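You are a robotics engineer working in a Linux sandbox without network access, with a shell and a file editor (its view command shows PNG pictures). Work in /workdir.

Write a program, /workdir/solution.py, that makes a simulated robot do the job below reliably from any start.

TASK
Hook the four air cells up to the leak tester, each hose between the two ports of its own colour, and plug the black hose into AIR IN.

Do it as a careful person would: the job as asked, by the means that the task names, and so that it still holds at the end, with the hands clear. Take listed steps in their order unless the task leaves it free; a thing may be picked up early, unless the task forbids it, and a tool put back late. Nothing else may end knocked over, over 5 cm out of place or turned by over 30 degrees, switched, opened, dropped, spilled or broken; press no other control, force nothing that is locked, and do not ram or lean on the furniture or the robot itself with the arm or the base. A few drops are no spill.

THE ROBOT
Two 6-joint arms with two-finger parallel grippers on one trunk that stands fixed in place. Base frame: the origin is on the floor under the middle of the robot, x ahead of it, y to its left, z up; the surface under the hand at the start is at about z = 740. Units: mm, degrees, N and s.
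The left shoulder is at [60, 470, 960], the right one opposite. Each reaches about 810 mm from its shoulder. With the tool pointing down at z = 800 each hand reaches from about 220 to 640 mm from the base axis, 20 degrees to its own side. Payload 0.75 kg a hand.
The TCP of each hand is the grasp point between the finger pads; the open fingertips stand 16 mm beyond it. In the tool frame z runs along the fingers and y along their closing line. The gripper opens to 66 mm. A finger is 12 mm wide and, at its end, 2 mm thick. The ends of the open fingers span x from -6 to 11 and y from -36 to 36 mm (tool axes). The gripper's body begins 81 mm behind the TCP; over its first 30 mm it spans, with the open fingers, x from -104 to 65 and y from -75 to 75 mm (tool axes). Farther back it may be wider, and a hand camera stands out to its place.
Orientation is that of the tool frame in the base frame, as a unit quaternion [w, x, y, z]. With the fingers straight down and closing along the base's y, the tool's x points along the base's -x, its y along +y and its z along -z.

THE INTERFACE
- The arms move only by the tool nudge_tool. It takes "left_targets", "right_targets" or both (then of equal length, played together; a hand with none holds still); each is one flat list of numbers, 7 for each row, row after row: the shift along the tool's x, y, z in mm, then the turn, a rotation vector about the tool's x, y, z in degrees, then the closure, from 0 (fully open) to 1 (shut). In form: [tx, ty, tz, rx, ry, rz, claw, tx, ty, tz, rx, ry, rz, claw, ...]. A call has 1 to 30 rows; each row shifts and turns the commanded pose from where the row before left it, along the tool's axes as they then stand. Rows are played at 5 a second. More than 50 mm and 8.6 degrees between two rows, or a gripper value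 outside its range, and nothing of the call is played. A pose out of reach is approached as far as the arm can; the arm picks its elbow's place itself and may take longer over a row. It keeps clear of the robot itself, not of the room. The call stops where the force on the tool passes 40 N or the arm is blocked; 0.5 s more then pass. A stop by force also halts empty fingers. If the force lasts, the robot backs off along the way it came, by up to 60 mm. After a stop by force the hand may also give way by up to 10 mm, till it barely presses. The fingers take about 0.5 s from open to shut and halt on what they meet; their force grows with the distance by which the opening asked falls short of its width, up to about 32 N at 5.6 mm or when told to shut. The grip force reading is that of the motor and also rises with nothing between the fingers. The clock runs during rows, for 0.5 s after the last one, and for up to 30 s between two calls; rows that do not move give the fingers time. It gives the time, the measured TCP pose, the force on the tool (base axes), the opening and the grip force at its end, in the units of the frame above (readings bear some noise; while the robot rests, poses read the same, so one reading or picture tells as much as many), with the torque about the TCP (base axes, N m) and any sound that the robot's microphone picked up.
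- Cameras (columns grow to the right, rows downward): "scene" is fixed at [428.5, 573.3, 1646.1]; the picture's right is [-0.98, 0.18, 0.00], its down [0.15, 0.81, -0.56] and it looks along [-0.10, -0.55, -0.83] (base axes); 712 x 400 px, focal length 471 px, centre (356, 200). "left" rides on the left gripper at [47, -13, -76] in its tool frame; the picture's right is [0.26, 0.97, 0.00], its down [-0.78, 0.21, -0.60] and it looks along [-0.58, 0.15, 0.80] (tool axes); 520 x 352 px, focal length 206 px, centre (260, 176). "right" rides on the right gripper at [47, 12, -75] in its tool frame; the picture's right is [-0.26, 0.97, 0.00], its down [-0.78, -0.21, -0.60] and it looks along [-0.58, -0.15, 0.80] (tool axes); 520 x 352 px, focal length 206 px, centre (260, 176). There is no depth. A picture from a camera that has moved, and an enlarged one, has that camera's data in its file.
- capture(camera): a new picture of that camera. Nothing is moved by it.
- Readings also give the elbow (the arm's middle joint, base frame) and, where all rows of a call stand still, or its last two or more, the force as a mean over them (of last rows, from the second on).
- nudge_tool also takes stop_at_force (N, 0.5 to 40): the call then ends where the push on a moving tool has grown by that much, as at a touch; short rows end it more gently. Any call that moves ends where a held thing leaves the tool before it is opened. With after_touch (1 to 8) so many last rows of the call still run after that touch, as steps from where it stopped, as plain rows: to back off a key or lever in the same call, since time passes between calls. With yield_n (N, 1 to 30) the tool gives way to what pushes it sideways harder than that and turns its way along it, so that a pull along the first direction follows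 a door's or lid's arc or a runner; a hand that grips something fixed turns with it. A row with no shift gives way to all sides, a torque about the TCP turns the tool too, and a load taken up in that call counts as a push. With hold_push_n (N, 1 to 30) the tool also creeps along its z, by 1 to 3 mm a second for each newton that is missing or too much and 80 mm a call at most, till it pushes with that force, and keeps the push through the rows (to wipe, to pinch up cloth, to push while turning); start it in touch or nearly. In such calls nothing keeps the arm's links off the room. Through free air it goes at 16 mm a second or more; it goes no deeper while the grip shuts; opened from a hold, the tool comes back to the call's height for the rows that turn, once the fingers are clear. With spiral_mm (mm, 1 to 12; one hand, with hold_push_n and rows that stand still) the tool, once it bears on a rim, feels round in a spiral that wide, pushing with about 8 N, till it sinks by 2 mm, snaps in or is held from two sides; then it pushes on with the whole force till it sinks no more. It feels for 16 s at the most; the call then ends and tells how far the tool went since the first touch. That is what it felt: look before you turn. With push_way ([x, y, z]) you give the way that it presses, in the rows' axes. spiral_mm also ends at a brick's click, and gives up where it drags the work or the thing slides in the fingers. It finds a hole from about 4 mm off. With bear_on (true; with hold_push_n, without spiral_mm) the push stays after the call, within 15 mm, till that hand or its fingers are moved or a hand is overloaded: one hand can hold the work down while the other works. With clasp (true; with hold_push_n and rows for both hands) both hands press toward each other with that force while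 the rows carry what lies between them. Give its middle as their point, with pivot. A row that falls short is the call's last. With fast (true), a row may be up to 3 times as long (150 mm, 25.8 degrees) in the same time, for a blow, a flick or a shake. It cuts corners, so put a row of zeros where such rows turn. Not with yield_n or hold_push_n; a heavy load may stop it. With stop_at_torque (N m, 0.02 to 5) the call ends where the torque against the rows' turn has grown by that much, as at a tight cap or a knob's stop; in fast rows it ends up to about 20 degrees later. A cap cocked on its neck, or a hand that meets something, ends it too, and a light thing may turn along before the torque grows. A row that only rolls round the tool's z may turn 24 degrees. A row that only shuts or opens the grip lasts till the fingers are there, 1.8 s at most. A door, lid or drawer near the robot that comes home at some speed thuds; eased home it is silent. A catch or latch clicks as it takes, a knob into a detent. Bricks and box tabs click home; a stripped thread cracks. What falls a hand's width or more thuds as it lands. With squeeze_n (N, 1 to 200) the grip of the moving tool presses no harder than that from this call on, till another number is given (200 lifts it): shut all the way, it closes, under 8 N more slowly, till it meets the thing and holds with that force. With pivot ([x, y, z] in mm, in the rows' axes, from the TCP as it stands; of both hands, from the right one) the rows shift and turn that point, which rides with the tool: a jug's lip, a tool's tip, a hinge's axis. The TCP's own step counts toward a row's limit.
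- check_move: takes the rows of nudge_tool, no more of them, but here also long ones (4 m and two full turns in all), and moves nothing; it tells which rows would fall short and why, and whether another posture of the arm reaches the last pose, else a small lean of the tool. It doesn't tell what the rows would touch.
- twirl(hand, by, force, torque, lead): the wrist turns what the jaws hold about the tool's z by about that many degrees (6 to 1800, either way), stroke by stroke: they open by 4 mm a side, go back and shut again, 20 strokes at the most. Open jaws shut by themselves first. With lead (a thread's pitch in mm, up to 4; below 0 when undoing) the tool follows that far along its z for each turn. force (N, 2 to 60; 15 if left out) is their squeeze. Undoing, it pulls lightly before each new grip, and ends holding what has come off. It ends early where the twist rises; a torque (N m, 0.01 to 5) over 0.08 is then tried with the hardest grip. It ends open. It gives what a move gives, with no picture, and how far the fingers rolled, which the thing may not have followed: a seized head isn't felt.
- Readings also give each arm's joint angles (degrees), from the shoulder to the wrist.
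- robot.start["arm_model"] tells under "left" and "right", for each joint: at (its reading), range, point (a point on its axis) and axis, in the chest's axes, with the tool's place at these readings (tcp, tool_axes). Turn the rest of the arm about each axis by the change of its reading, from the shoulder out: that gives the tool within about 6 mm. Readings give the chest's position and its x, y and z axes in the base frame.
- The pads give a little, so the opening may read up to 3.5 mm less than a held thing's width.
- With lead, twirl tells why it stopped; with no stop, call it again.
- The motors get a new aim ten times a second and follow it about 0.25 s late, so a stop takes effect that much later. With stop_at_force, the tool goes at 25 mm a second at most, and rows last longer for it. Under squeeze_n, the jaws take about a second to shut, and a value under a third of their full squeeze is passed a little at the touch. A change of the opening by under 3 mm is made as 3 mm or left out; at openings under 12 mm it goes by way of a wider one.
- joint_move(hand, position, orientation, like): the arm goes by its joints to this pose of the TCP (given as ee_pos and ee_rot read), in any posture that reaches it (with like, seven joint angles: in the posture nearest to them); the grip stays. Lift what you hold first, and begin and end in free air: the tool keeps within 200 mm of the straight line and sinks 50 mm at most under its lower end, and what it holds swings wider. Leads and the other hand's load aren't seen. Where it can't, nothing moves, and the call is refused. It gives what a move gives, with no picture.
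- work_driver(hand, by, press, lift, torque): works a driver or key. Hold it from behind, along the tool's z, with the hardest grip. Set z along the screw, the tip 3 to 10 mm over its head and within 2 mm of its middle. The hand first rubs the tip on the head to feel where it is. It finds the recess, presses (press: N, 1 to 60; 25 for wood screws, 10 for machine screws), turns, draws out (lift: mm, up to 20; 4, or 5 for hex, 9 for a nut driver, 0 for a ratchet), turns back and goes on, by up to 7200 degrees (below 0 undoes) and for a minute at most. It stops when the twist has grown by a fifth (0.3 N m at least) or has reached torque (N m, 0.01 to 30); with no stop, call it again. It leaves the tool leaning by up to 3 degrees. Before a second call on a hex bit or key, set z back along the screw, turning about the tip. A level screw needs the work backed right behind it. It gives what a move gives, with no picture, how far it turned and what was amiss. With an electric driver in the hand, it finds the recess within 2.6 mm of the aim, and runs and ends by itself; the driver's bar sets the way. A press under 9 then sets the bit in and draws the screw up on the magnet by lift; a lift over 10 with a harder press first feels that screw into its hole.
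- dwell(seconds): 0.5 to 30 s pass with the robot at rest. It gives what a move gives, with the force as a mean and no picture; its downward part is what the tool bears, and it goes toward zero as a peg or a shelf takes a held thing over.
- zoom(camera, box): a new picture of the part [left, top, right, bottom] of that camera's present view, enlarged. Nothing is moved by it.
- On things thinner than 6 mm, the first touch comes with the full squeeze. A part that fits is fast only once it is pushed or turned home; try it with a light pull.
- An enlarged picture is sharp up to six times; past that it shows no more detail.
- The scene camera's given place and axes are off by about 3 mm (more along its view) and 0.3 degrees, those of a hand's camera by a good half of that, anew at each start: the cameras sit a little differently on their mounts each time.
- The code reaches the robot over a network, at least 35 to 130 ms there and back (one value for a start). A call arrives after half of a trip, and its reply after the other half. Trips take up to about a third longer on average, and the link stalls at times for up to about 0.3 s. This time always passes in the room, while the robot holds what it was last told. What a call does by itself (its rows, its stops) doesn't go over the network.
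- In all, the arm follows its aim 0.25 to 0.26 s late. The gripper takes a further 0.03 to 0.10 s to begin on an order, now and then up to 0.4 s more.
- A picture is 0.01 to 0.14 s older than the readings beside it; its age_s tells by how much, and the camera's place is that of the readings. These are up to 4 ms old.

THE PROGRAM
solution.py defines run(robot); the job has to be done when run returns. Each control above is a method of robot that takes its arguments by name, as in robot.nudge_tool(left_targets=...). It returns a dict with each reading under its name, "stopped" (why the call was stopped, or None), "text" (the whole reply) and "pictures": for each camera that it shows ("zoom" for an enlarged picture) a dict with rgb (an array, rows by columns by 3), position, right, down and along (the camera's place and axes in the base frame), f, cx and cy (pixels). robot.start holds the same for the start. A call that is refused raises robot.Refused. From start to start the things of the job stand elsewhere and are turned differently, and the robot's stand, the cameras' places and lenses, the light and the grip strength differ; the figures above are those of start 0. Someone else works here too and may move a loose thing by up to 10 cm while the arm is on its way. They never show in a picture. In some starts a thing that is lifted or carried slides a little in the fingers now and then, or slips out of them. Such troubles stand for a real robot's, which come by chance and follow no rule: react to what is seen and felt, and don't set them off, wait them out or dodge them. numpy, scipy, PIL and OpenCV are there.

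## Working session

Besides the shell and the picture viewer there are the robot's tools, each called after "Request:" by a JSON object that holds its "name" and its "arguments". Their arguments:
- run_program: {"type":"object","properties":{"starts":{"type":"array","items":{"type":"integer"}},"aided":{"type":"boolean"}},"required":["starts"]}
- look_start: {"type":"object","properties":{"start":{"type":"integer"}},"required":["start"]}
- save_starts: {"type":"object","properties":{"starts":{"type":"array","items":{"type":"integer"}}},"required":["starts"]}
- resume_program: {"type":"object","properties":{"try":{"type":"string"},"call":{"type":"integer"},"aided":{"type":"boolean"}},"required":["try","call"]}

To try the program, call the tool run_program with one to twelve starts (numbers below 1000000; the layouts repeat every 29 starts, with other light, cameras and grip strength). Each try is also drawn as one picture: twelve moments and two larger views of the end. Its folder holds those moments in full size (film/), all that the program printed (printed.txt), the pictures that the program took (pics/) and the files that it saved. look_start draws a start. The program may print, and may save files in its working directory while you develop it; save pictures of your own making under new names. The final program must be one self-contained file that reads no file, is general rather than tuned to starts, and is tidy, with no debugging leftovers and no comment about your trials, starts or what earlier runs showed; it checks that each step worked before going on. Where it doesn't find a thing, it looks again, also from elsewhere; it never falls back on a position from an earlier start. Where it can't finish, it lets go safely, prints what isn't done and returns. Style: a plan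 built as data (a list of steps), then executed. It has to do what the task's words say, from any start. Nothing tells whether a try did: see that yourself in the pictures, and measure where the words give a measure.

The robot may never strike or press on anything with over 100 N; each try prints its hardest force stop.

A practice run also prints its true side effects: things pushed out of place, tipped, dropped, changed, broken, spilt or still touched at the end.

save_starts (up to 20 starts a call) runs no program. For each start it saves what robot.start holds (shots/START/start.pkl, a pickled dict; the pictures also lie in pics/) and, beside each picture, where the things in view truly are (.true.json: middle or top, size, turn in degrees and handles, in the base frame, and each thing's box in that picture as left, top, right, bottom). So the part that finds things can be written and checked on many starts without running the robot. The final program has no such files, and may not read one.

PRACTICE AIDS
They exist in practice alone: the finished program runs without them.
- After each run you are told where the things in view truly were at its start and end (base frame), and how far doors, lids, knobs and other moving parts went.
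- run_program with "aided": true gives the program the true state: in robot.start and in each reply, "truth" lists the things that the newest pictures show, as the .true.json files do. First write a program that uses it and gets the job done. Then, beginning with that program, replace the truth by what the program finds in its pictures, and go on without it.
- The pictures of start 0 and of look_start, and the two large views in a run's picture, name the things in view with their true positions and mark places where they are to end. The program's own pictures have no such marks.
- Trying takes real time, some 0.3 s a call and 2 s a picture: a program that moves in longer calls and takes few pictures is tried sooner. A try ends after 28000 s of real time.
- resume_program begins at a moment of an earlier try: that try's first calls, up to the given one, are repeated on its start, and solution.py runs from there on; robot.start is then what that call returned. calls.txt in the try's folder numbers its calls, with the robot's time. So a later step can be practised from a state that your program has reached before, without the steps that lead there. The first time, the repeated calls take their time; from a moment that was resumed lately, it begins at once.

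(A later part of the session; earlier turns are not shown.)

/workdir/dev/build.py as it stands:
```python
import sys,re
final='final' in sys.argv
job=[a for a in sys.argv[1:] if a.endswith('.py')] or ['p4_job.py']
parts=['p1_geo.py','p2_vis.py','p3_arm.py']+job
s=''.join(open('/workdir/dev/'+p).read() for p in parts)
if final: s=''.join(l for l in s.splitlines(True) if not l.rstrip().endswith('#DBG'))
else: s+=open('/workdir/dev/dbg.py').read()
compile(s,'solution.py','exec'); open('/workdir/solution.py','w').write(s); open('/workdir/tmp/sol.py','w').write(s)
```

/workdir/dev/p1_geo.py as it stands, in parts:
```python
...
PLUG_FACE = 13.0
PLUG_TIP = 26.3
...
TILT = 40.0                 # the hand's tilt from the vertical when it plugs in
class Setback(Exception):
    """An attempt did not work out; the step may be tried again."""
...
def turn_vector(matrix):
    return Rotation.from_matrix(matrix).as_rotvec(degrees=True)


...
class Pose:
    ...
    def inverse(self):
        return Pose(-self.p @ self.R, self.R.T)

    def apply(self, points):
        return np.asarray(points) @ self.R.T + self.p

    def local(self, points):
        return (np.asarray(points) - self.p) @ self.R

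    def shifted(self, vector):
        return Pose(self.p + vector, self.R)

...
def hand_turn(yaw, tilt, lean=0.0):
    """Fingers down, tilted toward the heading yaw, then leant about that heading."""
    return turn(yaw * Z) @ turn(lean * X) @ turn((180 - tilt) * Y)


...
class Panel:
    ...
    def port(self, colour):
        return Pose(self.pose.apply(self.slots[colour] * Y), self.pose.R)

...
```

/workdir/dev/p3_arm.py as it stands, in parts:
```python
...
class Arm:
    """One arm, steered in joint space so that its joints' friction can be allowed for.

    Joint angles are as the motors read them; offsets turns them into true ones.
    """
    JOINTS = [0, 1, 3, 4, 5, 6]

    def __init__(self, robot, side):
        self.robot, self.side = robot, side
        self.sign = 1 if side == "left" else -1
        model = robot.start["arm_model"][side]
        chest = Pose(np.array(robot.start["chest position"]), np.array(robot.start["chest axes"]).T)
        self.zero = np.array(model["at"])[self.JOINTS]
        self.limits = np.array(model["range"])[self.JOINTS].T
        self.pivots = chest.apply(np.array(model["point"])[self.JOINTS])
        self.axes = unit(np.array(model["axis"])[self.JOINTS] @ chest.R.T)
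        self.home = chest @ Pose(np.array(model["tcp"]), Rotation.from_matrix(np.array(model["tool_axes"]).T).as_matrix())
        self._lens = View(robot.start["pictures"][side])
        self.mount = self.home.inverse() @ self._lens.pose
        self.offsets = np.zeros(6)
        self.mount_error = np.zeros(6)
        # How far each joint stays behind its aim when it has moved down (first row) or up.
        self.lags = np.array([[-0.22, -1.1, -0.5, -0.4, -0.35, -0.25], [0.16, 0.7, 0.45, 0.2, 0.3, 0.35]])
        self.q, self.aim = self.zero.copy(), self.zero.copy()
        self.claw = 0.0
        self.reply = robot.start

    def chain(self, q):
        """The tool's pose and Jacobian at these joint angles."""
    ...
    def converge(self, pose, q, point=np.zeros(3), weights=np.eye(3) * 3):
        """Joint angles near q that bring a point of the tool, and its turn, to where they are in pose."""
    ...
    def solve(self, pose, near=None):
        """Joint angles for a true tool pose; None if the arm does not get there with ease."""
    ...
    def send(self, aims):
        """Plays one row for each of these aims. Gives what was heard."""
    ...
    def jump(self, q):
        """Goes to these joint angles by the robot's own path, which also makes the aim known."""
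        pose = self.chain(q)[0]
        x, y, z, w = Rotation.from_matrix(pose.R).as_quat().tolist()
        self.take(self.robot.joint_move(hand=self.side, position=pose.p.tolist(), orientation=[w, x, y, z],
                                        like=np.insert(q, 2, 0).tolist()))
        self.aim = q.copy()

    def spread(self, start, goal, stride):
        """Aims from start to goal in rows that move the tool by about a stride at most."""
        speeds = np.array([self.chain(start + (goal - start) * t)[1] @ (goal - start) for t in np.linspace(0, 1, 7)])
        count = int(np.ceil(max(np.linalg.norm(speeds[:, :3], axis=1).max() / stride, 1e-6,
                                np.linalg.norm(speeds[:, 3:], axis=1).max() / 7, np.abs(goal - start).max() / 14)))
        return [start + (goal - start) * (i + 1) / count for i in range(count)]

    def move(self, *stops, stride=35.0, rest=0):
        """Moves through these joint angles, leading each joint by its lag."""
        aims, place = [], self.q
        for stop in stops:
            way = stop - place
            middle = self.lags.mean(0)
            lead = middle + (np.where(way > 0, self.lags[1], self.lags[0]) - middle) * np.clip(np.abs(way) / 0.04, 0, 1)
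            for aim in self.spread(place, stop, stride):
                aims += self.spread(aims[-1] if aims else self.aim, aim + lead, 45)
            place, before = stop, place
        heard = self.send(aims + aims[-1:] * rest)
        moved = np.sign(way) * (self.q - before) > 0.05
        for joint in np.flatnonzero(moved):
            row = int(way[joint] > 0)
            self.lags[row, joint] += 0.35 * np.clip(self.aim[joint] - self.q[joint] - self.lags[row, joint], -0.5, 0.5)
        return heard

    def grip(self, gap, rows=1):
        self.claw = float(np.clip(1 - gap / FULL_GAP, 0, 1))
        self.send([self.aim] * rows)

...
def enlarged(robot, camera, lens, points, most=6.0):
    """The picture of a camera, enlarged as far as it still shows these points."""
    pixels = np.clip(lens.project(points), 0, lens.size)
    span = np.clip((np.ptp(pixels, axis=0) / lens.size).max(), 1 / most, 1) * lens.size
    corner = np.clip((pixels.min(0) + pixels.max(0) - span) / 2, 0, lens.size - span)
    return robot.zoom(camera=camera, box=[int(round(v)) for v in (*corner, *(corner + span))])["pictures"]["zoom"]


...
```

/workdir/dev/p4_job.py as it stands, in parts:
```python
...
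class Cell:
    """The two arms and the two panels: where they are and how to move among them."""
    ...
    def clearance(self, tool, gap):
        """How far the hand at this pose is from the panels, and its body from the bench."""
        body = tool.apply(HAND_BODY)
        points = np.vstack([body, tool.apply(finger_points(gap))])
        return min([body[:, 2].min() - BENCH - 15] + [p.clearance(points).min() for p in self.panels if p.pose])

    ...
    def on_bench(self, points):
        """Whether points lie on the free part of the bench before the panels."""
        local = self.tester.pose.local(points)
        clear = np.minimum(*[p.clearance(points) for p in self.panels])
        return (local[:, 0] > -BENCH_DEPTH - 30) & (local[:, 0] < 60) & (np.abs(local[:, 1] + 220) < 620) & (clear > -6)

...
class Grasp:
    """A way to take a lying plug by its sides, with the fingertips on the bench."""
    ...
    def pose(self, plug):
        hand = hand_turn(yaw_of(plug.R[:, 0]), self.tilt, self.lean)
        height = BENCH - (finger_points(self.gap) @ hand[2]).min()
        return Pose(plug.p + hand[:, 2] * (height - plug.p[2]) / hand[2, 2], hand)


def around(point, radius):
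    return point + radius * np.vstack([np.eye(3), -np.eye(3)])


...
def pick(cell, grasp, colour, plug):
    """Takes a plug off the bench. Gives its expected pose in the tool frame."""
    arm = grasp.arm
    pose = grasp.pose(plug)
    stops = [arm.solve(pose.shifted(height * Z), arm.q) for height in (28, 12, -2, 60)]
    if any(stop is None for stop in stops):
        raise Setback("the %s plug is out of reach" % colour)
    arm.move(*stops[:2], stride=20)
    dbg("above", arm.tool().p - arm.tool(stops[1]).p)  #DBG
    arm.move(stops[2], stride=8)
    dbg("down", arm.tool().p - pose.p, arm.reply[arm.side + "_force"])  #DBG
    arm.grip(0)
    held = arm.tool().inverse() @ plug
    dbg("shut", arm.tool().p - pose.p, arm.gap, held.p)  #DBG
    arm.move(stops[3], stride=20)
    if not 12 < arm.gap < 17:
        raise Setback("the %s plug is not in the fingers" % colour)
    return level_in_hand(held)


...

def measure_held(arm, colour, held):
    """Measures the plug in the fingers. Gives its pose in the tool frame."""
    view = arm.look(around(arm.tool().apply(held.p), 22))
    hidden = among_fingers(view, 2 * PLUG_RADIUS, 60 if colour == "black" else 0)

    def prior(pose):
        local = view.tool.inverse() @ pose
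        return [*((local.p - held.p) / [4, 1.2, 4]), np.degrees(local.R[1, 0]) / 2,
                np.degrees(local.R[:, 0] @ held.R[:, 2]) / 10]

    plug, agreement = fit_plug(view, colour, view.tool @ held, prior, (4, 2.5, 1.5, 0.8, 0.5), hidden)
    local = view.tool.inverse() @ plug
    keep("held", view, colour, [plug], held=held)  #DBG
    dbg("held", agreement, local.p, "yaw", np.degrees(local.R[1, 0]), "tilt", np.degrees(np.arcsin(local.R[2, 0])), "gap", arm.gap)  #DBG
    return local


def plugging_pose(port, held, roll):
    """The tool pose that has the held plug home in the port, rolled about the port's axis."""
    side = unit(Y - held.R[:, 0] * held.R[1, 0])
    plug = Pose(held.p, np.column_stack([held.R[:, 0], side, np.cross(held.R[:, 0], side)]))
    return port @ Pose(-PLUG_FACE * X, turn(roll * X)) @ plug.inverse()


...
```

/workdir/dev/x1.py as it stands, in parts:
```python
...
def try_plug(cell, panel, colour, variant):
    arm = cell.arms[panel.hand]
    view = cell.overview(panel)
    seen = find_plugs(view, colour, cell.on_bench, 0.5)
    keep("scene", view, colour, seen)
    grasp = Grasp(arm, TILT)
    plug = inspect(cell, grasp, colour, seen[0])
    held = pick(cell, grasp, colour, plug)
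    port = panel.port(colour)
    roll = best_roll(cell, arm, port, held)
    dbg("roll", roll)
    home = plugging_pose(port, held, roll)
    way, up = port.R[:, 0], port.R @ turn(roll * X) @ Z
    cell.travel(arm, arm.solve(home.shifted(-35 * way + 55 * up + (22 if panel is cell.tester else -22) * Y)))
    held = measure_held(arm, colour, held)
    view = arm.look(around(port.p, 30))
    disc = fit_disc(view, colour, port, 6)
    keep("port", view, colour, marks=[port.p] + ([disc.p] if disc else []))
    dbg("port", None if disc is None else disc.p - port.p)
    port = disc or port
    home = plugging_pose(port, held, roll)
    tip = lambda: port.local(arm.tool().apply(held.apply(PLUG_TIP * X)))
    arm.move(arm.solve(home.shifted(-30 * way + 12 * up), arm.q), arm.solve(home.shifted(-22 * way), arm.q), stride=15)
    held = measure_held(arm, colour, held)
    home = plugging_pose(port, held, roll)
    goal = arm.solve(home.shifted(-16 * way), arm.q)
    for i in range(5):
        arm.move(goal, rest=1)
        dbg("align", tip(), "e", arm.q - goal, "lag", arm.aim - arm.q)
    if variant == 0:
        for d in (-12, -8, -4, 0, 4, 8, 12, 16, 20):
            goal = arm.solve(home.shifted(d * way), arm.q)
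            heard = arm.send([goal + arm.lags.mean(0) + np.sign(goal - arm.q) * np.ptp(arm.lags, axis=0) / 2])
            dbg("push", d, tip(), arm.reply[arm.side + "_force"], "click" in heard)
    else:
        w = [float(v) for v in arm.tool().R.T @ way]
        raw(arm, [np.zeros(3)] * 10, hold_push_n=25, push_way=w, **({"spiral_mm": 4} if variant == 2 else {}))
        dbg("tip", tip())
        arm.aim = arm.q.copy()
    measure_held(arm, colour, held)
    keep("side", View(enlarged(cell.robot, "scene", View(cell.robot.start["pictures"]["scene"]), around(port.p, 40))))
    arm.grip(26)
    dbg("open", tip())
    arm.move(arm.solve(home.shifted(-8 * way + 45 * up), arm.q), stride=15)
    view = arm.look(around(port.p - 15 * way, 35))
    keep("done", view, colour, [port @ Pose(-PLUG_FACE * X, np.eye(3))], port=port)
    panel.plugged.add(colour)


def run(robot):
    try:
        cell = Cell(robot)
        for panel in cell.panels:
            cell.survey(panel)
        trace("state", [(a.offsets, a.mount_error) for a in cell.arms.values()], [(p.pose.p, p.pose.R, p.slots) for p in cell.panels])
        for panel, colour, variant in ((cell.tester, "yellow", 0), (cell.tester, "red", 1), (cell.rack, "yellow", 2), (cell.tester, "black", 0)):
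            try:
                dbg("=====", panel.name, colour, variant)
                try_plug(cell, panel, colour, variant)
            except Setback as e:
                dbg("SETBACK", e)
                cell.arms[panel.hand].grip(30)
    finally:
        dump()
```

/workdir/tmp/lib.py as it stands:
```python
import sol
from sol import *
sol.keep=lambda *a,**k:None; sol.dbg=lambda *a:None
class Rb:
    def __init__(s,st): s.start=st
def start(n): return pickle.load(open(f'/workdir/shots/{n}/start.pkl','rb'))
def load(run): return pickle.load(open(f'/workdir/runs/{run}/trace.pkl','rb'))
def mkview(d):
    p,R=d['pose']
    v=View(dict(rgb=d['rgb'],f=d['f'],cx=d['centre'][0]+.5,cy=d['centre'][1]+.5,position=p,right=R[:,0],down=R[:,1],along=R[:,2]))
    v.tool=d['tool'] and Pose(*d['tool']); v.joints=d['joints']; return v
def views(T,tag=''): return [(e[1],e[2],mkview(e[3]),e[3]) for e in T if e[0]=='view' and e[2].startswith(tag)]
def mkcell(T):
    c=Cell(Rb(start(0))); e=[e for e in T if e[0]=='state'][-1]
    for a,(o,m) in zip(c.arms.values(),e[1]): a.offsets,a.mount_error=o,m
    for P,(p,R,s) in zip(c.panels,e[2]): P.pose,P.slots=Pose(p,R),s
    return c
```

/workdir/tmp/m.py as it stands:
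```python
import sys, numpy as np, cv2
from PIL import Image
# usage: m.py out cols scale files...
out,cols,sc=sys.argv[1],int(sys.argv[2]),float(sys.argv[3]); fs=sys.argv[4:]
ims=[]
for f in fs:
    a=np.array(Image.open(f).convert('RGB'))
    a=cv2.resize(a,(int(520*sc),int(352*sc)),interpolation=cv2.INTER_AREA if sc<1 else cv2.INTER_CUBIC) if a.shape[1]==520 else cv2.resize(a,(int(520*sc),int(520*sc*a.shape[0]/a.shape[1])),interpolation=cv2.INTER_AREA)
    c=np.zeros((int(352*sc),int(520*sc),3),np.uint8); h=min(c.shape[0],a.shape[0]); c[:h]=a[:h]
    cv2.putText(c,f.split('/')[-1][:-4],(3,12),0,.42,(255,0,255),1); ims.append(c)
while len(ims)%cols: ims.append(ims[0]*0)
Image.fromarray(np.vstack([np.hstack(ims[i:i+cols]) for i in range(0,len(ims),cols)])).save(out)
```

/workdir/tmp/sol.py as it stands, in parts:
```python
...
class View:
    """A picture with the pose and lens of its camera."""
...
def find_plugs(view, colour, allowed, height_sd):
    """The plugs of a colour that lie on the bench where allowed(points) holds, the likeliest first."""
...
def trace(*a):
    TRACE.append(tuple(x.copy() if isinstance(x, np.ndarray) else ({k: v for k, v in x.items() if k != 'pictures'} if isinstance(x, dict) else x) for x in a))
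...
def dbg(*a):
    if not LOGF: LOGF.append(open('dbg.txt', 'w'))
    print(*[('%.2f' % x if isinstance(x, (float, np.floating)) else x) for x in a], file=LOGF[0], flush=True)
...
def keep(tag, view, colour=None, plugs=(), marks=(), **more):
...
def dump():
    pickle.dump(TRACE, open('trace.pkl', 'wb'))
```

```bash
cd /workdir
python3 - <<'E'
p='/workdir/dev/p3_arm.py'; s=open(p).read()
a=s.index("        # How far each joint stays"); b=s.index("        self.q, self.aim = self.zero")
s=s[:a]+'''        # A joint stays behind its aim by its sag, plus or minus its friction. Both are learnt on the way.
        self.lag = np.array([[0, -1.1, -0.25, -0.12, 0.1, -0.05], [0.2, 0.9, 0.33, 0.18, 0.17, 0.12]]).T
        self.lag_doubt = np.array([np.diag([0.4, 0.3 * friction]) ** 2 for friction in self.lag[:, 1]])
'''+s[b:]
s=s.replace("    JOINTS = [0, 1, 3, 4, 5, 6]\n","    JOINTS = [0, 1, 3, 4, 5, 6]\n    STIFFNESS = np.array([2.5, 4.5, 7.8, 1.1, 2.0, 0.5])        # N m per degree\n")
a=s.index("    def move("); b=s.index("    def grip(")
s=s[:a]+'''    def lead(self, way):
        """How far the aim has to lie from where the joints are to stop, coming this way."""
        return self.lag[:, 0] + self.lag[:, 1] * np.clip(way / 0.04, -1, 1)

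    def strain(self, point, force):
        """How much farther the aim has to lie for a point of the tool to press with this force."""
        tool, jacobian = self.chain(self.q + self.offsets)
        return (np.degrees(force) @ jacobian[:3] + np.cross(point - tool.p, force) @ jacobian[3:]) / 1000 / self.STIFFNESS

    def move(self, *stops, stride=35.0, free=True):
        """Moves through these joint angles. A move that ends in free air tells the joints' lag."""
        aims, place, start = [], self.q, self.q
        for stop in stops:
            way = stop - place
            for aim in self.spread(place, stop, stride):
                aims += self.spread(aims[-1] if aims else self.aim, aim + self.lead(way), 45)
            place = stop
        heard = self.send(aims)
        self.lag_doubt[:, 0, 0] += min(0.4, 0.008 * np.abs(self.q - start).max()) ** 2
        if len(stops) == 1:
            way = np.where(np.abs(self.q - start) > 0.1, self.q - start, way)
        for joint in np.flatnonzero(free & (np.abs(way) > (0.1 if len(stops) == 1 else 0.6))):
            row = np.array([1, np.sign(way[joint])])
            doubt = self.lag_doubt[joint]
            gain = doubt @ row / (row @ doubt @ row + 0.1 ** 2)
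            self.lag[joint] += gain * np.clip(self.aim[joint] - self.q[joint] - row @ self.lag[joint], -0.8, 0.8)
            doubt -= np.outer(gain, row @ doubt)
        return heard

'''+s[b:]
open(p,'w').write(s)
p='/workdir/dev/p4_job.py'; s=open(p).read()
s=s.replace("arm.move(stops[2], stride=8)","arm.move(stops[2], stride=8, free=False)")
s+='''

def push_home(arm, port, held, roll):
    """Feeds the nipple into the hole and presses straight till the plug snaps in."""
    way = port.R[:, 0]
    home = plugging_pose(port, held, roll)
    length = PLUG_TIP - PLUG_FACE

    def tip():
        return port.local(arm.tool().apply(held.apply(PLUG_TIP * X)))

    def at(depth):
        return arm.converge(home.shifted((depth - length) * way), arm.q + arm.offsets) - arm.offsets

    for depth in (-10, -6.5, -3.5, -3, -3, -2.5):
        arm.move(at(depth))
        dbg("align", depth, tip(), arm.reply[arm.side + "_force"])  #DBG
        if depth > -4 and np.linalg.norm(tip()[1:]) < 0.8:
            break
    force, trim = 0.0, np.zeros(6)
    for _ in range(18):
        depth = tip()[0]
        goal = at(depth + 2.5)
        heard = arm.send([goal + arm.lead(goal - arm.q) + arm.strain(port.p, force * way) + trim])
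        dbg("push", force, tip(), arm.reply[arm.side + "_force"], arm.q - at(tip()[0]), "snap" in heard)  #DBG
        if "snap" in heard:
            return
        trim += 0.5 * (at(tip()[0]) - arm.q)
        force += 3.5 if tip()[0] - depth < 1.5 else 0
        if force > 30:
            break
    raise Setback("the plug did not snap in")
'''
open(p,'w').write(s)
p='/workdir/dev/x1.py'; s=open(p).read()
a=s.index("    tip = lambda"); b=s.index("    measure_held(arm, colour, held)\n    keep(\"side\"")
s=s[:a]+'''    tip = lambda: port.local(arm.tool().apply(held.apply(PLUG_TIP * X)))
    arm.move(arm.solve(home.shifted(-34 * way + 8 * up), arm.q), arm.solve(home.shifted(-28 * way), arm.q), stride=15)
    try:
        push_home(arm, port, held, roll)
    except Setback as e:
        dbg("FAILED", e)
    dbg("lag", arm.lag.T.ravel())
    arm.move(arm.q, free=False)
'''+s[b:]
s=s.replace("    grasp = Grasp(arm, TILT)\n","    grasp = Grasp(arm, TILT)\n    if cell.clearance(grasp.pose(seen[0]), 30) < 8: raise Setback('wall')\n")
s=s.replace('''((cell.tester, "yellow", 0), (cell.tester, "red", 1), (cell.rack, "yellow", 2), (cell.tester, "black", 0))''','''[(P, c, 0) for P in cell.panels for c in ("blue", "green", "red")] + [(cell.tester, "black", 0)]''')
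s=s.replace('''    keep("side", View(enlarged(cell.robot, "scene", View(cell.robot.start["pictures"]["scene"]), around(port.p, 40))))\n''','')
s=s.replace("seen = find_plugs(view, colour, cell.on_bench, 0.5)","seen = find_plugs(view, colour, lambda P: cell.on_bench(P) & ((P[:, 1] > 0) == (panel is cell.tester)), 0.5)\n    if not seen: raise Setback('unseen')")
open(p,'w').write(s)
E
python3 dev/build.py p4_job.py x1.py
```

```text
(no output)
```

Request:
{"name": "run_program", "arguments": {"starts": [8,20]}}

```text
start 8: the program ran to its end; ended at 297 s after 255 calls; force stops 0; side effects: none; picture: runs/012_start8/film.png
truly, at the start (base frame, mm): green hose middle [290.0, -98.0, 743.0]; green hose plug middle [280.0, 220.0, 748.0], turned 4.0 degrees; green hose plug middle [296.0, -417.0, 748.0], turned -2.0 degrees; red hose middle [329.0, -19.0, 743.0]; red hose plug middle [302.0, 299.0, 748.0], turned 18.0 degrees; red hose plug middle [352.0, -336.0, 748.0], turned -4.0 degrees; blue hose middle [416.0, -159.0, 744.0]; blue hose plug middle [392.0, 156.0, 748.0], turned -1.0 degrees; blue hose plug middle [458.0, -472.0, 748.0], turned 2.0 degrees; yellow hose middle [436.0, -70.0, 743.0]; yellow hose plug middle [461.0, 248.0, 748.0], turned -3.0 degrees; yellow hose plug middle [406.0, -387.0, 748.0], turned -1.0 degrees; black hose middle [395.0, 359.0, 746.0]; black hose plug middle [476.0, 307.0, 748.0], turned 48.0 degrees
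truly, at the end (base frame, mm): green hose middle [378.0, -118.0, 757.0]; green hose plug middle [503.0, 97.0, 785.0], turned -87.0 degrees; green hose plug middle [503.0, -331.0, 785.0], turned -89.0 degrees; red hose middle [366.0, 13.0, 758.0]; red hose plug middle [503.0, 213.0, 785.0], turned 87.0 degrees; red hose plug middle [502.0, -163.0, 785.0], turned -89.0 degrees; blue hose middle [361.0, -68.0, 759.0]; blue hose plug middle [503.0, -247.0, 785.0], turned 89.0 degrees; yellow hose middle [436.0, -70.0, 743.0]; yellow hose plug middle [461.0, 248.0, 748.0], turned -3.0 degrees; yellow hose plug middle [406.0, -387.0, 748.0], turned -3.0 degrees; black hose middle [412.0, 328.0, 755.0]; black hose plug middle [503.0, 271.0, 785.0], turned 92.0 degrees

start 20: the program ran to its end; ended at 210 s after 133 calls; force stops 0; side effects: none; picture: runs/012_start20/film.png
truly, at the start (base frame, mm): green hose middle [245.0, -5.0, 743.0]; green hose plug middle [230.0, 313.0, 748.0], turned 5.0 degrees; green hose plug middle [256.0, -323.0, 748.0], turned -1.0 degrees; red hose middle [303.0, -12.0, 743.0]; red hose plug middle [301.0, 307.0, 748.0], turned 13.0 degrees; red hose plug middle [302.0, -330.0, 748.0], turned -8.0 degrees; blue hose middle [353.0, -100.0, 743.0]; blue hose plug middle [333.0, 218.0, 748.0], turned 5.0 degrees; blue hose plug middle [368.0, -418.0, 748.0], turned 2.0 degrees; yellow hose middle [410.0, -38.0, 743.0]; yellow hose plug middle [381.0, 279.0, 748.0], turned 8.0 degrees; yellow hose plug middle [434.0, -356.0, 748.0], turned 1.0 degrees; black hose middle [340.0, 424.0, 746.0]; black hose plug middle [413.0, 380.0, 748.0], turned 51.0 degrees
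truly, at the end (base frame, mm): green hose middle [221.0, -1.0, 743.0]; green hose plug middle [253.0, -311.0, 748.0], turned 19.0 degrees; red hose middle [302.0, -12.0, 743.0]; red hose plug middle [302.0, -330.0, 748.0], turned -19.0 degrees; blue hose middle [300.0, -59.0, 757.0]; blue hose plug middle [453.0, 89.0, 785.0], turned -75.0 degrees; blue hose plug middle [453.0, -197.0, 785.0], turned 76.0 degrees; yellow hose middle [410.0, -38.0, 743.0]; yellow hose plug middle [381.0, 279.0, 748.0], turned 8.0 degrees; yellow hose plug middle [434.0, -356.0, 748.0], turned 1.0 degrees; black hose middle [340.0, 424.0, 746.0]; black hose plug middle [413.0, 380.0, 748.0], turned 51.0 degrees
```

```bash
cd /workdir
grep -v -e pic -e '^cal' -e '^lag' runs/012_start8/dbg.txt | cut -c1-150 | awk '/=====/{n++} n<=2 || !/^(align|push)/ || /True/'; grep -v -e pic -e '^cal' runs/012_start20/dbg.txt | grep -e ==== -e SETB -e FAIL -e True | cut -c1-150
```

```text
===== tester blue 0
hover [385.12 150.88 746.36] 86.00 was [400.7  157.35 748.  ] 88.30 err [-1.96  3.06 -1.9 ]
hover [385.59 150.76 746.88] 87.48 was [385.12 150.88 746.36] 86.00 err [-3.15  2.49 -5.68]
above [-0.69 -0.68  1.85]
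down [-0.12  0.37  1.97] [-14.5, 19.9, 12.2]
shut [-1.22 -0.11  1.88] 14.60 [ 1.1  -1.17 13.6 ]
roll -12
held 0.84 [ 3.04 -0.74 11.08] yaw -0.14 tilt 39.51 gap 14.60
port [ 0.68 -0.56 -0.63]
align -10 [-10.75   1.22  -0.85] [-8.9, 12.2, 4.8]
align -6.50 [-7.4   1.05 -2.16] [-9.3, 10.4, 5.7]
align -3.50 [-3.78  1.3  -1.7 ] [-9.8, 11.5, 3.8]
align -3 [-3.33  0.83 -0.76] [-0.1, -3.0, -8.0]
align -3 [-2.8  -1.1   0.76] [1.9, -2.1, 1.2]
align -2.50 [-2.86  0.76 -1.2 ] [-9.1, 13.4, 4.6]
push 0.00 [-0.87 -0.21 -0.83] [-9.9, 11.5, 5.6] [ 0.1   0.26 -0.39  0.26  0.45  0.02] False
push 0.00 [ 1.44 -0.31  0.21] [-4.1, 2.5, -3.2] [ 0.02  0.02 -0.1   0.12  0.06 -0.03] False
push 0.00 [ 2.07 -0.42  0.09] [-13.4, 13.6, 8.3] [-0.08 -0.03 -0.12  0.7  -0.11 -0.57] False
push 3.50 [ 3.32 -0.35  0.09] [-13.6, 10.7, 6.4] [-0.09 -0.08  0.1   0.2  -0.32 -0.41] False
push 7.00 [ 5.36 -0.27  0.21] [-18.3, 11.3, 4.7] [ 0.07  0.03 -0.01 -0.38  0.08  0.21] False
push 7.00 [ 5.98 -0.24 -0.05] [-19.3, 10.7, 7.5] [-0.04 -0.   -0.06  0.35 -0.07 -0.36] False
push 10.50 [ 7.15 -0.38 -0.13] [-17.6, 6.0, 7.6] [ 0.02  0.03  0.05 -0.32 -0.14  0.45] False
push 14.00 [ 7.39 -0.25 -0.11] [-24.5, 9.0, 6.9] [ 0.    0.04 -0.08  0.15  0.03 -0.31] False
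push 17.50 [ 8.28 -0.2  -0.34] [-21.5, 0.9, 4.5] [-0.07 -0.02  0.06  0.18 -0.27 -0.16] False
push 21.00 [10.5  -0.02 -0.21] [-26.8, 6.1, 3.9] [-0.06 -0.12  0.51 -1.03 -0.64  0.73] True
held 0.68 [ 3.   -0.74 10.91] yaw -0.20 tilt 38.91 gap 14.60
open [10.35 -1.32  0.26]
===== tester green 0
hover [274.03 214.14 748.11] 90.63 was [288.56 221.16 748.  ] 91.47 err [-0.95 -0.98  2.67]
hover [273.9  214.76 748.09] 90.86 was [274.03 214.14 748.11] 90.63 err [-2.02 -0.78 -1.29]
above [-1.33  2.36 -0.98]
down [-0.91  2.16  2.17] [-9.7, 14.4, 17.6]
shut [-0.71  1.77  2.17] 14.60 [ 2.87 -0.72 10.96]
roll 0
held 0.97 [ 4.43 -0.72  9.78] yaw 0.71 tilt 40.07 gap 14.60
port [ 0.86 -0.61 -0.65]
align -10 [-9.83  0.98 -1.33] [-9.6, 10.9, 4.9]
align -6.50 [-6.45  0.7  -1.05] [-9.6, 10.2, 4.4]
align -3.50 [-2.87  0.7   0.02] [-8.9, 10.3, 5.8]
push 0.00 [-0.05  0.34 -0.32] [-9.1, 9.4, 5.2] [ 0.02  0.07 -0.04 -0.05  0.16 -0.17] False
push 0.00 [ 1.96 -0.06 -0.04] [-12.9, 13.3, 8.0] [-0.01 -0.    0.02 -0.01 -0.06  0.22] False
push 0.00 [ 2.8  -0.21 -0.12] [-14.8, 14.2, 7.6] [ 0.01  0.08 -0.21  0.37  0.16 -0.08] False
push 3.50 [ 4.68 -0.13 -0.15] [-14.8, 9.6, 6.9] [ 0.11  0.12 -0.05 -0.43  0.23 -0.02] False
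push 3.50 [ 5.9  -0.15 -0.17] [-15.8, 8.0, 8.7] [-0.01 -0.04  0.22 -0.48 -0.3   0.62] False
push 7.00 [ 6.77 -0.22 -0.25] [-22.7, 14.3, 8.2] [ 0.04  0.13 -0.31  0.44  0.29 -0.18] False
push 10.50 [ 8.2   0.16 -0.22] [-23.3, 7.2, 9.8] [-0.06 -0.03  0.03  0.19 -0.13  0.01] False
push 14.00 [ 9.67  0.01 -0.25] [-27.4, 14.6, 6.5] [-0.03  0.04 -0.11  0.31  0.06 -0.39] False
push 17.50 [11.99  0.   -0.39] [-30.4, 9.0, 8.3] [ 0.03  0.09 -0.09 -0.    0.12 -0.21] True
held 0.69 [ 4.48 -0.75  9.57] yaw 0.40 tilt 39.78 gap 14.60
open [11.8  -0.21  0.04]
===== tester red 0
hover [296.44 292.78 747.75] 93.69 was [309.78 299.73 748.  ] 94.75 err [ 0.56 -0.8   1.01]
hover [295.76 293.07 747.9 ] 93.99 was [296.44 292.78 747.75] 93.69 err [-1.45 -1.77  2.29]
above [-1.04  0.05 -0.46]
down [-0.82  1.64  1.91] [-9.7, 9.2, 21.2]
shut [-2.23  1.31  2.04] 14.60 [ 2.51 -2.15 11.32]
roll 12
held 0.91 [ 4.05 -0.73  9.93] yaw 1.05 tilt 39.97 gap 14.60
port [ 1.12 -0.27 -0.7 ]
push 21.00 [11.63 -0.08 -0.2 ] [-29.6, 4.8, 4.9] [-0.05 -0.04  0.14 -0.23 -0.22 -0.11] True
held 0.67 [ 4.07 -0.78  9.62] yaw 0.24 tilt 39.61 gap 14.60
open [11.94 -0.78  0.19]
===== rack blue 0
hover [ 461.75 -465.46  745.18] -86.75 was [ 465.01 -462.77  748.  ] -87.03 err [-0.56 -2.35  1.42]
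above [ 3.17 -0.57 -0.02]
down [2.93 0.45 0.9 ] [-2.4, -0.7, 11.7]
shut [0.11 0.11 0.45] 14.60 [ 0.33 -0.08 14.68]
roll -12
held 0.88 [ 2.15 -0.88 11.75] yaw -1.02 tilt 39.82 gap 14.60
port [-0.34  0.25  0.03]
push 24.50 [12.74  0.19 -0.64] [-26.7, -1.7, 0.1] [-0.07  0.    0.28 -0.89 -0.38  0.53] True
held 0.60 [ 2.7  -0.66 11.65] yaw 0.49 tilt 43.08 gap 14.60
open [12.03 -0.4  -0.67]
===== rack green 0
hover [ 301.23 -402.24  746.49] -81.24 was [ 305.28 -398.8   748.  ] -80.37 err [ 1.04 -2.02  1.94]
above [-0.1   0.11 -0.54]
down [0.76 0.41 1.01] [-9.7, -6.0, 23.6]
shut [-0.34  0.3   0.8 ] 14.60 [ 0.32  0.33 13.4 ]
roll -24
held 0.95 [ 2.01 -0.79 11.5 ] yaw -0.76 tilt 40.70 gap 14.60
port [-0.33  0.26 -0.22]
push 17.50 [11.85  0.64 -0.25] [-28.7, -4.1, 5.5] [-0.07 -0.07  0.04  0.01 -0.29 -0.81] True
held 0.66 [ 1.84 -0.8  11.62] yaw -0.48 tilt 39.92 gap 14.60
open [11.44 -0.32 -0.63]
===== rack red 0
hover [ 342.56 -296.38  746.8 ] -63.61 was [ 347.39 -295.24  748.  ] -64.58 err [ 2.06 -0.61  2.71]
above [ 2.52  0.42 -0.33]
down [2.2  0.07 1.28] [-3.9, -2.7, 17.9]
shut [-0.1  -1.18  1.22] 14.60 [ 1.64  0.69 12.43]
roll -12
held 0.96 [ 3.17 -0.78 10.11] yaw 0.52 tilt 40.33 gap 14.60
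port [-0.47  0.49  0.1 ]
push 24.50 [11.1   0.58 -0.38] [-28.5, -5.3, 0.8] [-0.06 -0.1   0.32 -0.4  -0.55 -0.03] True
held 0.72 [ 3.25 -0.67  9.63] yaw 0.45 tilt 40.00 gap 14.60
open [11.3   0.11 -0.12]
===== tester black 0
hover [471.21 300.61 745.03] -7.60 was [482.12 310.21 748.02] -8.03 err [ 2.4  -0.2   2.42]
hover [470.8  301.32 745.71] -8.27 was [471.21 300.61 745.03] -7.60 err [ 0.94 -0.51  4.09]
above [-1.18 -0.44 -2.34]
down [-0.06 -0.5   1.27] [-17.9, 6.7, 21.0]
shut [ 2.46 -0.59  1.37] 14.40 [ 2.98  0.25 12.98]
roll 24
held 0.74 [ 2.58 -0.61 11.8 ] yaw 0.01 tilt 39.79 gap 14.40
port [ 1.27 -0.11 -0.71]
push 21.00 [12.05 -0.29 -0.4 ] [-24.7, 1.0, 2.2] [-0.05 -0.03  0.12 -0.19 -0.22 -0.48] True
held 0.32 [ 2.88 -0.65 11.62] yaw -0.04 tilt 40.45 gap 14.40
open [11.92 -0.46 -0.4 ]
===== tester blue 0
push 21.00 [10.9   0.26 -0.09] [-27.6, 7.0, 5.3] [-0.   -0.04  0.21 -0.45 -0.11  0.14] True
===== tester green 0
SETBACK the green plug is not in the fingers
===== tester red 0
SETBACK the red plug is not in the fingers
===== rack blue 0
push 21.00 [13.23 -1.13 -0.27] [-29.6, -9.9, 5.5] [-0.23 -0.21  0.4  -0.35 -0.5   0.13] True
===== rack green 0
SETBACK the green plug is not in the fingers
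===== rack red 0
SETBACK the red plug is not in the fingers
===== tester black 0
SETBACK the black plug is out of reach
```

```bash
cd /workdir && grep -v -e '^cal' -e '^lag' -e ^align -e ^push runs/012_start20/dbg.txt | grep -v -e 'pic.*cal' | cut -c1-150 | tail -62; python3 tmp/m.py tmp/a.png 5 0.7 $(ls runs/012_start20/v*.jpg | grep -e hover -e done) $(ls runs/012_start8/v*.jpg | grep -e done)
```

```text
roll 0
  pic 17 held
held 0.88 [ 2.05 -1.61 10.2 ] yaw 1.02 tilt 40.38 gap 14.60
  pic 18 port
port [ 1.78 -0.04 -0.24]
  pic 19 held
held 0.64 [ 2.05 -1.62  9.89] yaw 0.22 tilt 38.42 gap 14.60
open [ 9.71 -0.42 -0.5 ]
  pic 20 done
===== tester green 0
  pic 21 scene
  pic 22 hover
hover [226.89 309.98 748.09] 91.75 was [227.32 309.35 748.04] 92.47 err [0.47 0.22 6.45]
above [ 2.13 -0.04 25.57]
down [ 0.93 -0.43 37.58] [-0.5, 1.1, 5.1]
shut [ 0.63 -0.62 36.59] 0.00 [23.12  0.71 38.85]
SETBACK the green plug is not in the fingers
===== tester red 0
  pic 23 scene
  pic 24 hover
hover [297.5  302.85 747.83] 89.40 was [297.62 302.4  748.01] 90.08 err [-3.29  6.92 33.28]
above [-0.53  6.12 29.03]
down [-2.31  5.24 25.02] [-1.2, 2.5, 5.0]
shut [-2.51  5.23 24.63] 0.00 [20.12 -2.28 26.13]
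SETBACK the red plug is not in the fingers
===== rack blue 0
  pic 25 scene
  pic 26 hover
hover [ 364.07 -423.94  745.47] -92.58 was [ 364.73 -419.03  748.  ] -92.03 err [2.32 0.39 1.28]
above [-0.89 -0.29 -0.98]
down [-0.38 -0.78  0.75] [-13.5, -6.1, 16.8]
shut [-2.55 -0.71  0.27] 14.60 [ 0.91  2.63 13.54]
roll -12
  pic 27 held
held 0.78 [ 1.8  -0.85 11.47] yaw -1.03 tilt 39.88 gap 14.60
  pic 28 port
port [-0.43  0.55 -0.41]
  pic 29 held
held 0.61 [ 1.48 -1.01 12.22] yaw -0.54 tilt 38.52 gap 14.60
open [12.08  1.01  0.31]
  pic 30 done
===== rack green 0
  pic 31 scene
  pic 32 hover
hover [ 250.55 -315.16  746.72] -69.41 was [ 250.07 -313.49  748.  ] -68.20 err [1.88 2.51 7.51]
above [ 0.32  2.59 26.93]
down [ 2.52  3.19 39.46] [0.6, 3.6, 5.7]
shut [ 2.71  2.67 39.05] 0.00 [24.02 -4.31 43.04]
SETBACK the green plug is not in the fingers
===== rack red 0
  pic 33 scene
  pic 34 hover
hover [ 299.32 -335.16  745.25] -90.00 was [ 299.4  -331.51  748.  ] -89.97 err [ 2.   -7.61 38.6 ]
above [-0.73 -4.57 34.19]
down [-0.65 -4.93 28.59] [-0.6, -0.8, 4.2]
shut [-1.06 -4.85 28.08] 0.00 [22.09  0.61 32.37]
SETBACK the red plug is not in the fingers
===== tester black 0
  pic 35 scene
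  pic 36 hover
hover [412.32 375.62 745.84] -2.52 was [408.58 377.79 748.01] -1.77 err [-27.36   5.61  20.83]
SETBACK the black plug is out of reach
```

View /workdir/tmp/a.png

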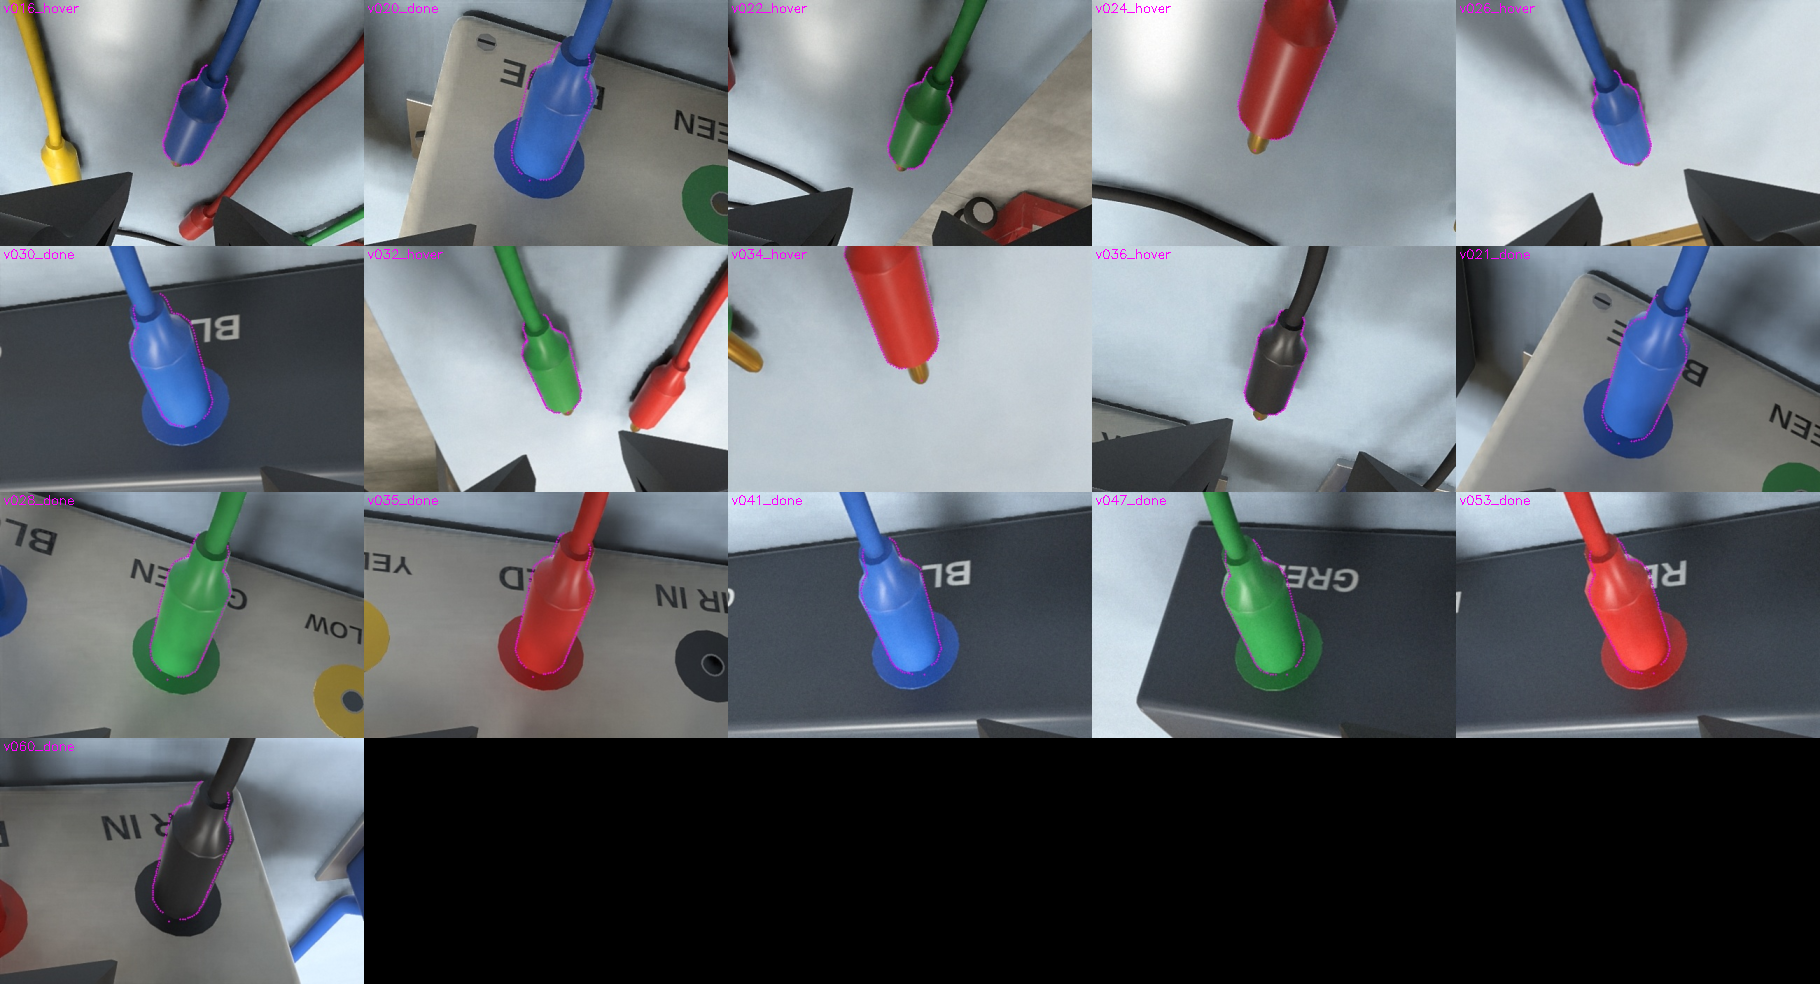

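```bash
cd /workdir && cat > tmp/t11.py <<'E'
from lib import *
T=load('012_start20'); on=False
for e in T:
    if e[0]=='view':
        if e[1] in (21,22,23,24,25,35,36): print('view',e[1])
        on=e[1] in (21,22,23,24,35)
    if e[0]=='send' and on:
        r=e[5]; t=r['text']; print(e[2],e[3],e[3]-e[4],r['time'],r['left_elbow'],repr(t[t.rfind('chest axes'):].split('\n',1)[1:]), [k for k in r if 'allow' in k])
E
cd tmp; python3 t11.py | cut -c1-400
```

```text
view 21
28 [ 59.66  27.03 122.19 -20.47  67.83 167.01] [ 0.07  1.    0.03  0.01 -1.02  0.38] 92.6 [153.9, 311.1, 1203.9] [] ["left joints allow a turn about the tool's z of"]
view 22
2 [ 59.92  31.16 121.44 -21.    63.83 168.31] [ 0.44  5.01 -0.79 -0.58 -4.79  1.61] 93.7 [154.0, 310.0, 1202.9] [] ["left joints allow a turn about the tool's z of"]
6 [ 60.1   34.08 121.01 -21.35  61.47 169.49] [ 0.4   7.88 -1.21 -1.05 -7.26  2.39] 95.1 [154.0, 310.0, 1202.9] [] ["left joints allow a turn about the tool's z of"]
1 [ 60.1   34.08 121.01 -21.35  61.47 169.49] [ 0.36  7.65 -1.13 -1.11 -7.22  2.37] 96.1 [154.3, 308.9, 1202.1] [] ["left joints allow a turn about the tool's z of"]
3 [ 60.1   20.72 122.65 -19.78  71.11 165.71] [ 0.37  4.6   1.22 -0.67 -7.96  2.31] 97.3 [130.9, 349.0, 1232.2] [] ["left joints allow a turn about the tool's z of"]
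1 [ 60.1   20.72 122.65 -19.78  71.11 165.71] [ 0.39  4.64  1.23 -0.82 -8.17  2.53] 98.2 [130.9, 349.0, 1232.2] [] ["left joints allow a turn about the tool's z of"]
26 [ 80.06 -13.61  97.53  -1.73  94.8   22.75] [ 0.22 -3.5  10.46  0.43 -9.08  0.05] 104.1 [61.1, 463.9, 1266.0] [] ["left joints allow a turn about the tool's z of"]
view 23
29 [ 52.05  33.07 112.95 -26.5   69.3  160.41] [ 0.39  6.55 -0.27 -0.63 -6.29  2.63] 110.8 [176.0, 323.0, 1202.3] [] ["left joints allow a turn about the tool's z of"]
view 24
3 [ 52.23  36.85 112.17 -27.49  65.72 162.24] [ 0.6   6.74 -1.   -0.85 -6.28  2.7 ] 112.2 [185.0, 312.0, 1189.8] [] ["left joints allow a turn about the tool's z of"]
6 [ 52.41  39.52 111.77 -27.82  63.64 163.51] [ 0.55  7.14 -1.5  -1.06 -6.    2.83] 114.0 [191.2, 304.0, 1181.0] [] ["left joints allow a turn about the tool's z of"]
1 [ 52.41  39.52 111.77 -27.82  63.64 163.51] [ 0.57  7.06 -1.46 -1.15 -6.    2.55] 115.4 [191.2, 304.0, 1181.0] [] ["left joints allow a turn about the tool's z of"]
3 [ 52.41  27.48 112.62 -26.41  71.79 159.43] [ 0.53  3.53  0.72 -0.47 -6.76  2.4 ] 116.6 [169.0, 331.1, 1210.0] [] ["left joints allow a turn about the tool's z of"]
1 [ 52.41  27.48 112.62 -26.41  71.79 159.43] [ 0.56  3.53  0.89 -0.51 -6.92  2.87] 117.6 [168.8, 331.9, 1210.1] [] ["left joints allow a turn about the tool's z of"]
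27 [ 80.23 -12.02  98.14  -1.91  93.21  24.04] [ 0.55 -3.23 10.32  0.26 -9.04  0.  ] 123.6 [62.1, 457.1, 1265.8] [] ["left joints allow a turn about the tool's z of"]
view 25
view 35
28 [  22.77   20.1   147.6  -149.69   21.76  170.55] [ -0.05  12.78  -0.29 -31.43   8.44  31.75] 208.4 [150.0, 432.0, 1250.0] [] ["left joints allow a turn about the tool's z of"]
view 36
```

```bash
cd /workdir
cat > dev/x2.py <<'E'


def run(robot):
    cell = Cell(robot)
    for side in ("left", "right"):
        arm = cell.arms[side]
        s = arm.sign
        arm.jump(arm.solve(Pose(np.array([330, s * 250, 900.]), hand_turn(70 * s, 30))))
        here = arm.chain(arm.aim)[0]

        def check(poses):
            rows, before = [], here
            for pose in poses:
                step = before.inverse() @ pose
                rows += [*step.p, *turn_vector(step.R), 0.55]
                before = pose
            return robot.check_move(**{side + "_targets": [float(v) for v in rows]})

        shown = 0
        for yaw, tilt, lean in ((90, 40, 0), (90, 20, 0), (90, 0, 0), (90, 0, 20), (60, 40, 0))[:5 if s > 0 else 3]:
            for y in ((100, 220, 320) if s > 0 else (-330, -450, -570)):
                out = []
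                for x in (200, 220, 240, 260, 280):
                    pose = Pose(np.array([x, y, 754.]), hand_turn(yaw * s, tilt, lean * s))
                    r = check([pose.shifted(100 * Z), pose.shifted(50 * Z), pose.shifted(25 * Z), pose])
                    out.append(r["text"][:60] if False else r["text"])
                    trace("check", side, yaw, tilt, lean, x, y, r["text"])
    dump()
E
python3 dev/build.py p4_job.py x2.py; cat tmp/t11.py | sed 's/repr(t.*$/repr(t[:900])); break/' > tmp/t12.py; cd tmp; python3 t12.py | tail -1
```

```text
28 [ 59.66  27.03 122.19 -20.47  67.83 167.01] [ 0.07  1.    0.03  0.01 -1.02  0.38] 92.6 [153.9, 311.1, 1203.9] "time: 92.6\nleft_ee_pos: [234.3, 302.2, 795.3]\nleft_ee_rot: [-0.249, 0.683, -0.646, -0.234]\nleft_force: [-1.2, 0.7, 5.6]\nleft_torque: [0.24, 0.13, 0.14]\nleft_finger_gap: 29.7\nleft_gripper_force: 0.2\nleft_joint angles: [59.5, 26.0, 0.0, 122.2, -20.4, 68.8, 166.6]\nleft_elbow: [153.9, 311.1, 1203.9]\nleft hand out of reach, approached as far as the arm can: row 28 (row 28: the arm would meet the robot's body; short by 5.0 mm and 0.0 degrees)\nright_ee_pos: [101.5, -188.7, 1105.0]\nright_ee_rot: [-0.009, -0.478, 0.878, 0.024]\nright_force: [0.0, 0.2, 0.6]\nright_torque: [0.03, 0.01, -0.01]\nright_finger_gap: 66.1\nright_gripper_force: 0.1\nright_joint angles: [79.8, -14.7, 0.0, 97.2, 2.6, 96.0, 23.0]\nright_elbow: [56.9, -487.9, 1265.0]\nleft joints allow a turn about the tool's z of: [120.0, 0.0]\nchest position: [-0.0, 0.2, 959.9]\nchest axes: [[1.0, 0.0, 0.0], [0.0, 1.0, 0.0], [0.0, 0.0, 1.0]]"
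```

Request:
{"name": "run_program", "arguments": {"starts": [20]}}

```text
start 20: the program ran to its end; ended at 13 s after 122 calls; force stops 0; side effects: none; picture: runs/013_start20/film.png
truly, at the start (base frame, mm): green hose middle [245.0, -5.0, 743.0]; green hose plug middle [230.0, 313.0, 748.0], turned 5.0 degrees; green hose plug middle [256.0, -323.0, 748.0], turned -1.0 degrees; red hose middle [303.0, -12.0, 743.0]; red hose plug middle [301.0, 307.0, 748.0], turned 13.0 degrees; red hose plug middle [302.0, -330.0, 748.0], turned -8.0 degrees; blue hose middle [353.0, -100.0, 743.0]; blue hose plug middle [333.0, 218.0, 748.0], turned 5.0 degrees; blue hose plug middle [368.0, -418.0, 748.0], turned 2.0 degrees; yellow hose middle [410.0, -38.0, 743.0]; yellow hose plug middle [381.0, 279.0, 748.0], turned 8.0 degrees; yellow hose plug middle [434.0, -356.0, 748.0], turned 1.0 degrees; black hose middle [340.0, 424.0, 746.0]; black hose plug middle [413.0, 380.0, 748.0], turned 51.0 degrees
truly, at the end (base frame, mm): green hose middle [245.0, -5.0, 743.0]; green hose plug middle [230.0, 313.0, 748.0], turned 5.0 degrees; green hose plug middle [256.0, -323.0, 748.0], turned -1.0 degrees; red hose middle [303.0, -12.0, 743.0]; red hose plug middle [301.0, 307.0, 748.0], turned 13.0 degrees; red hose plug middle [302.0, -330.0, 748.0], turned -8.0 degrees; blue hose middle [353.0, -100.0, 743.0]; blue hose plug middle [333.0, 218.0, 748.0], turned 5.0 degrees; blue hose plug middle [368.0, -418.0, 748.0], turned 2.0 degrees; yellow hose middle [410.0, -38.0, 743.0]; yellow hose plug middle [381.0, 279.0, 748.0], turned 8.0 degrees; yellow hose plug middle [434.0, -356.0, 748.0], turned 1.0 degrees; black hose middle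 [340.0, 424.0, 746.0]; black hose plug middle [413.0, 380.0, 748.0], turned 51.0 degrees
```

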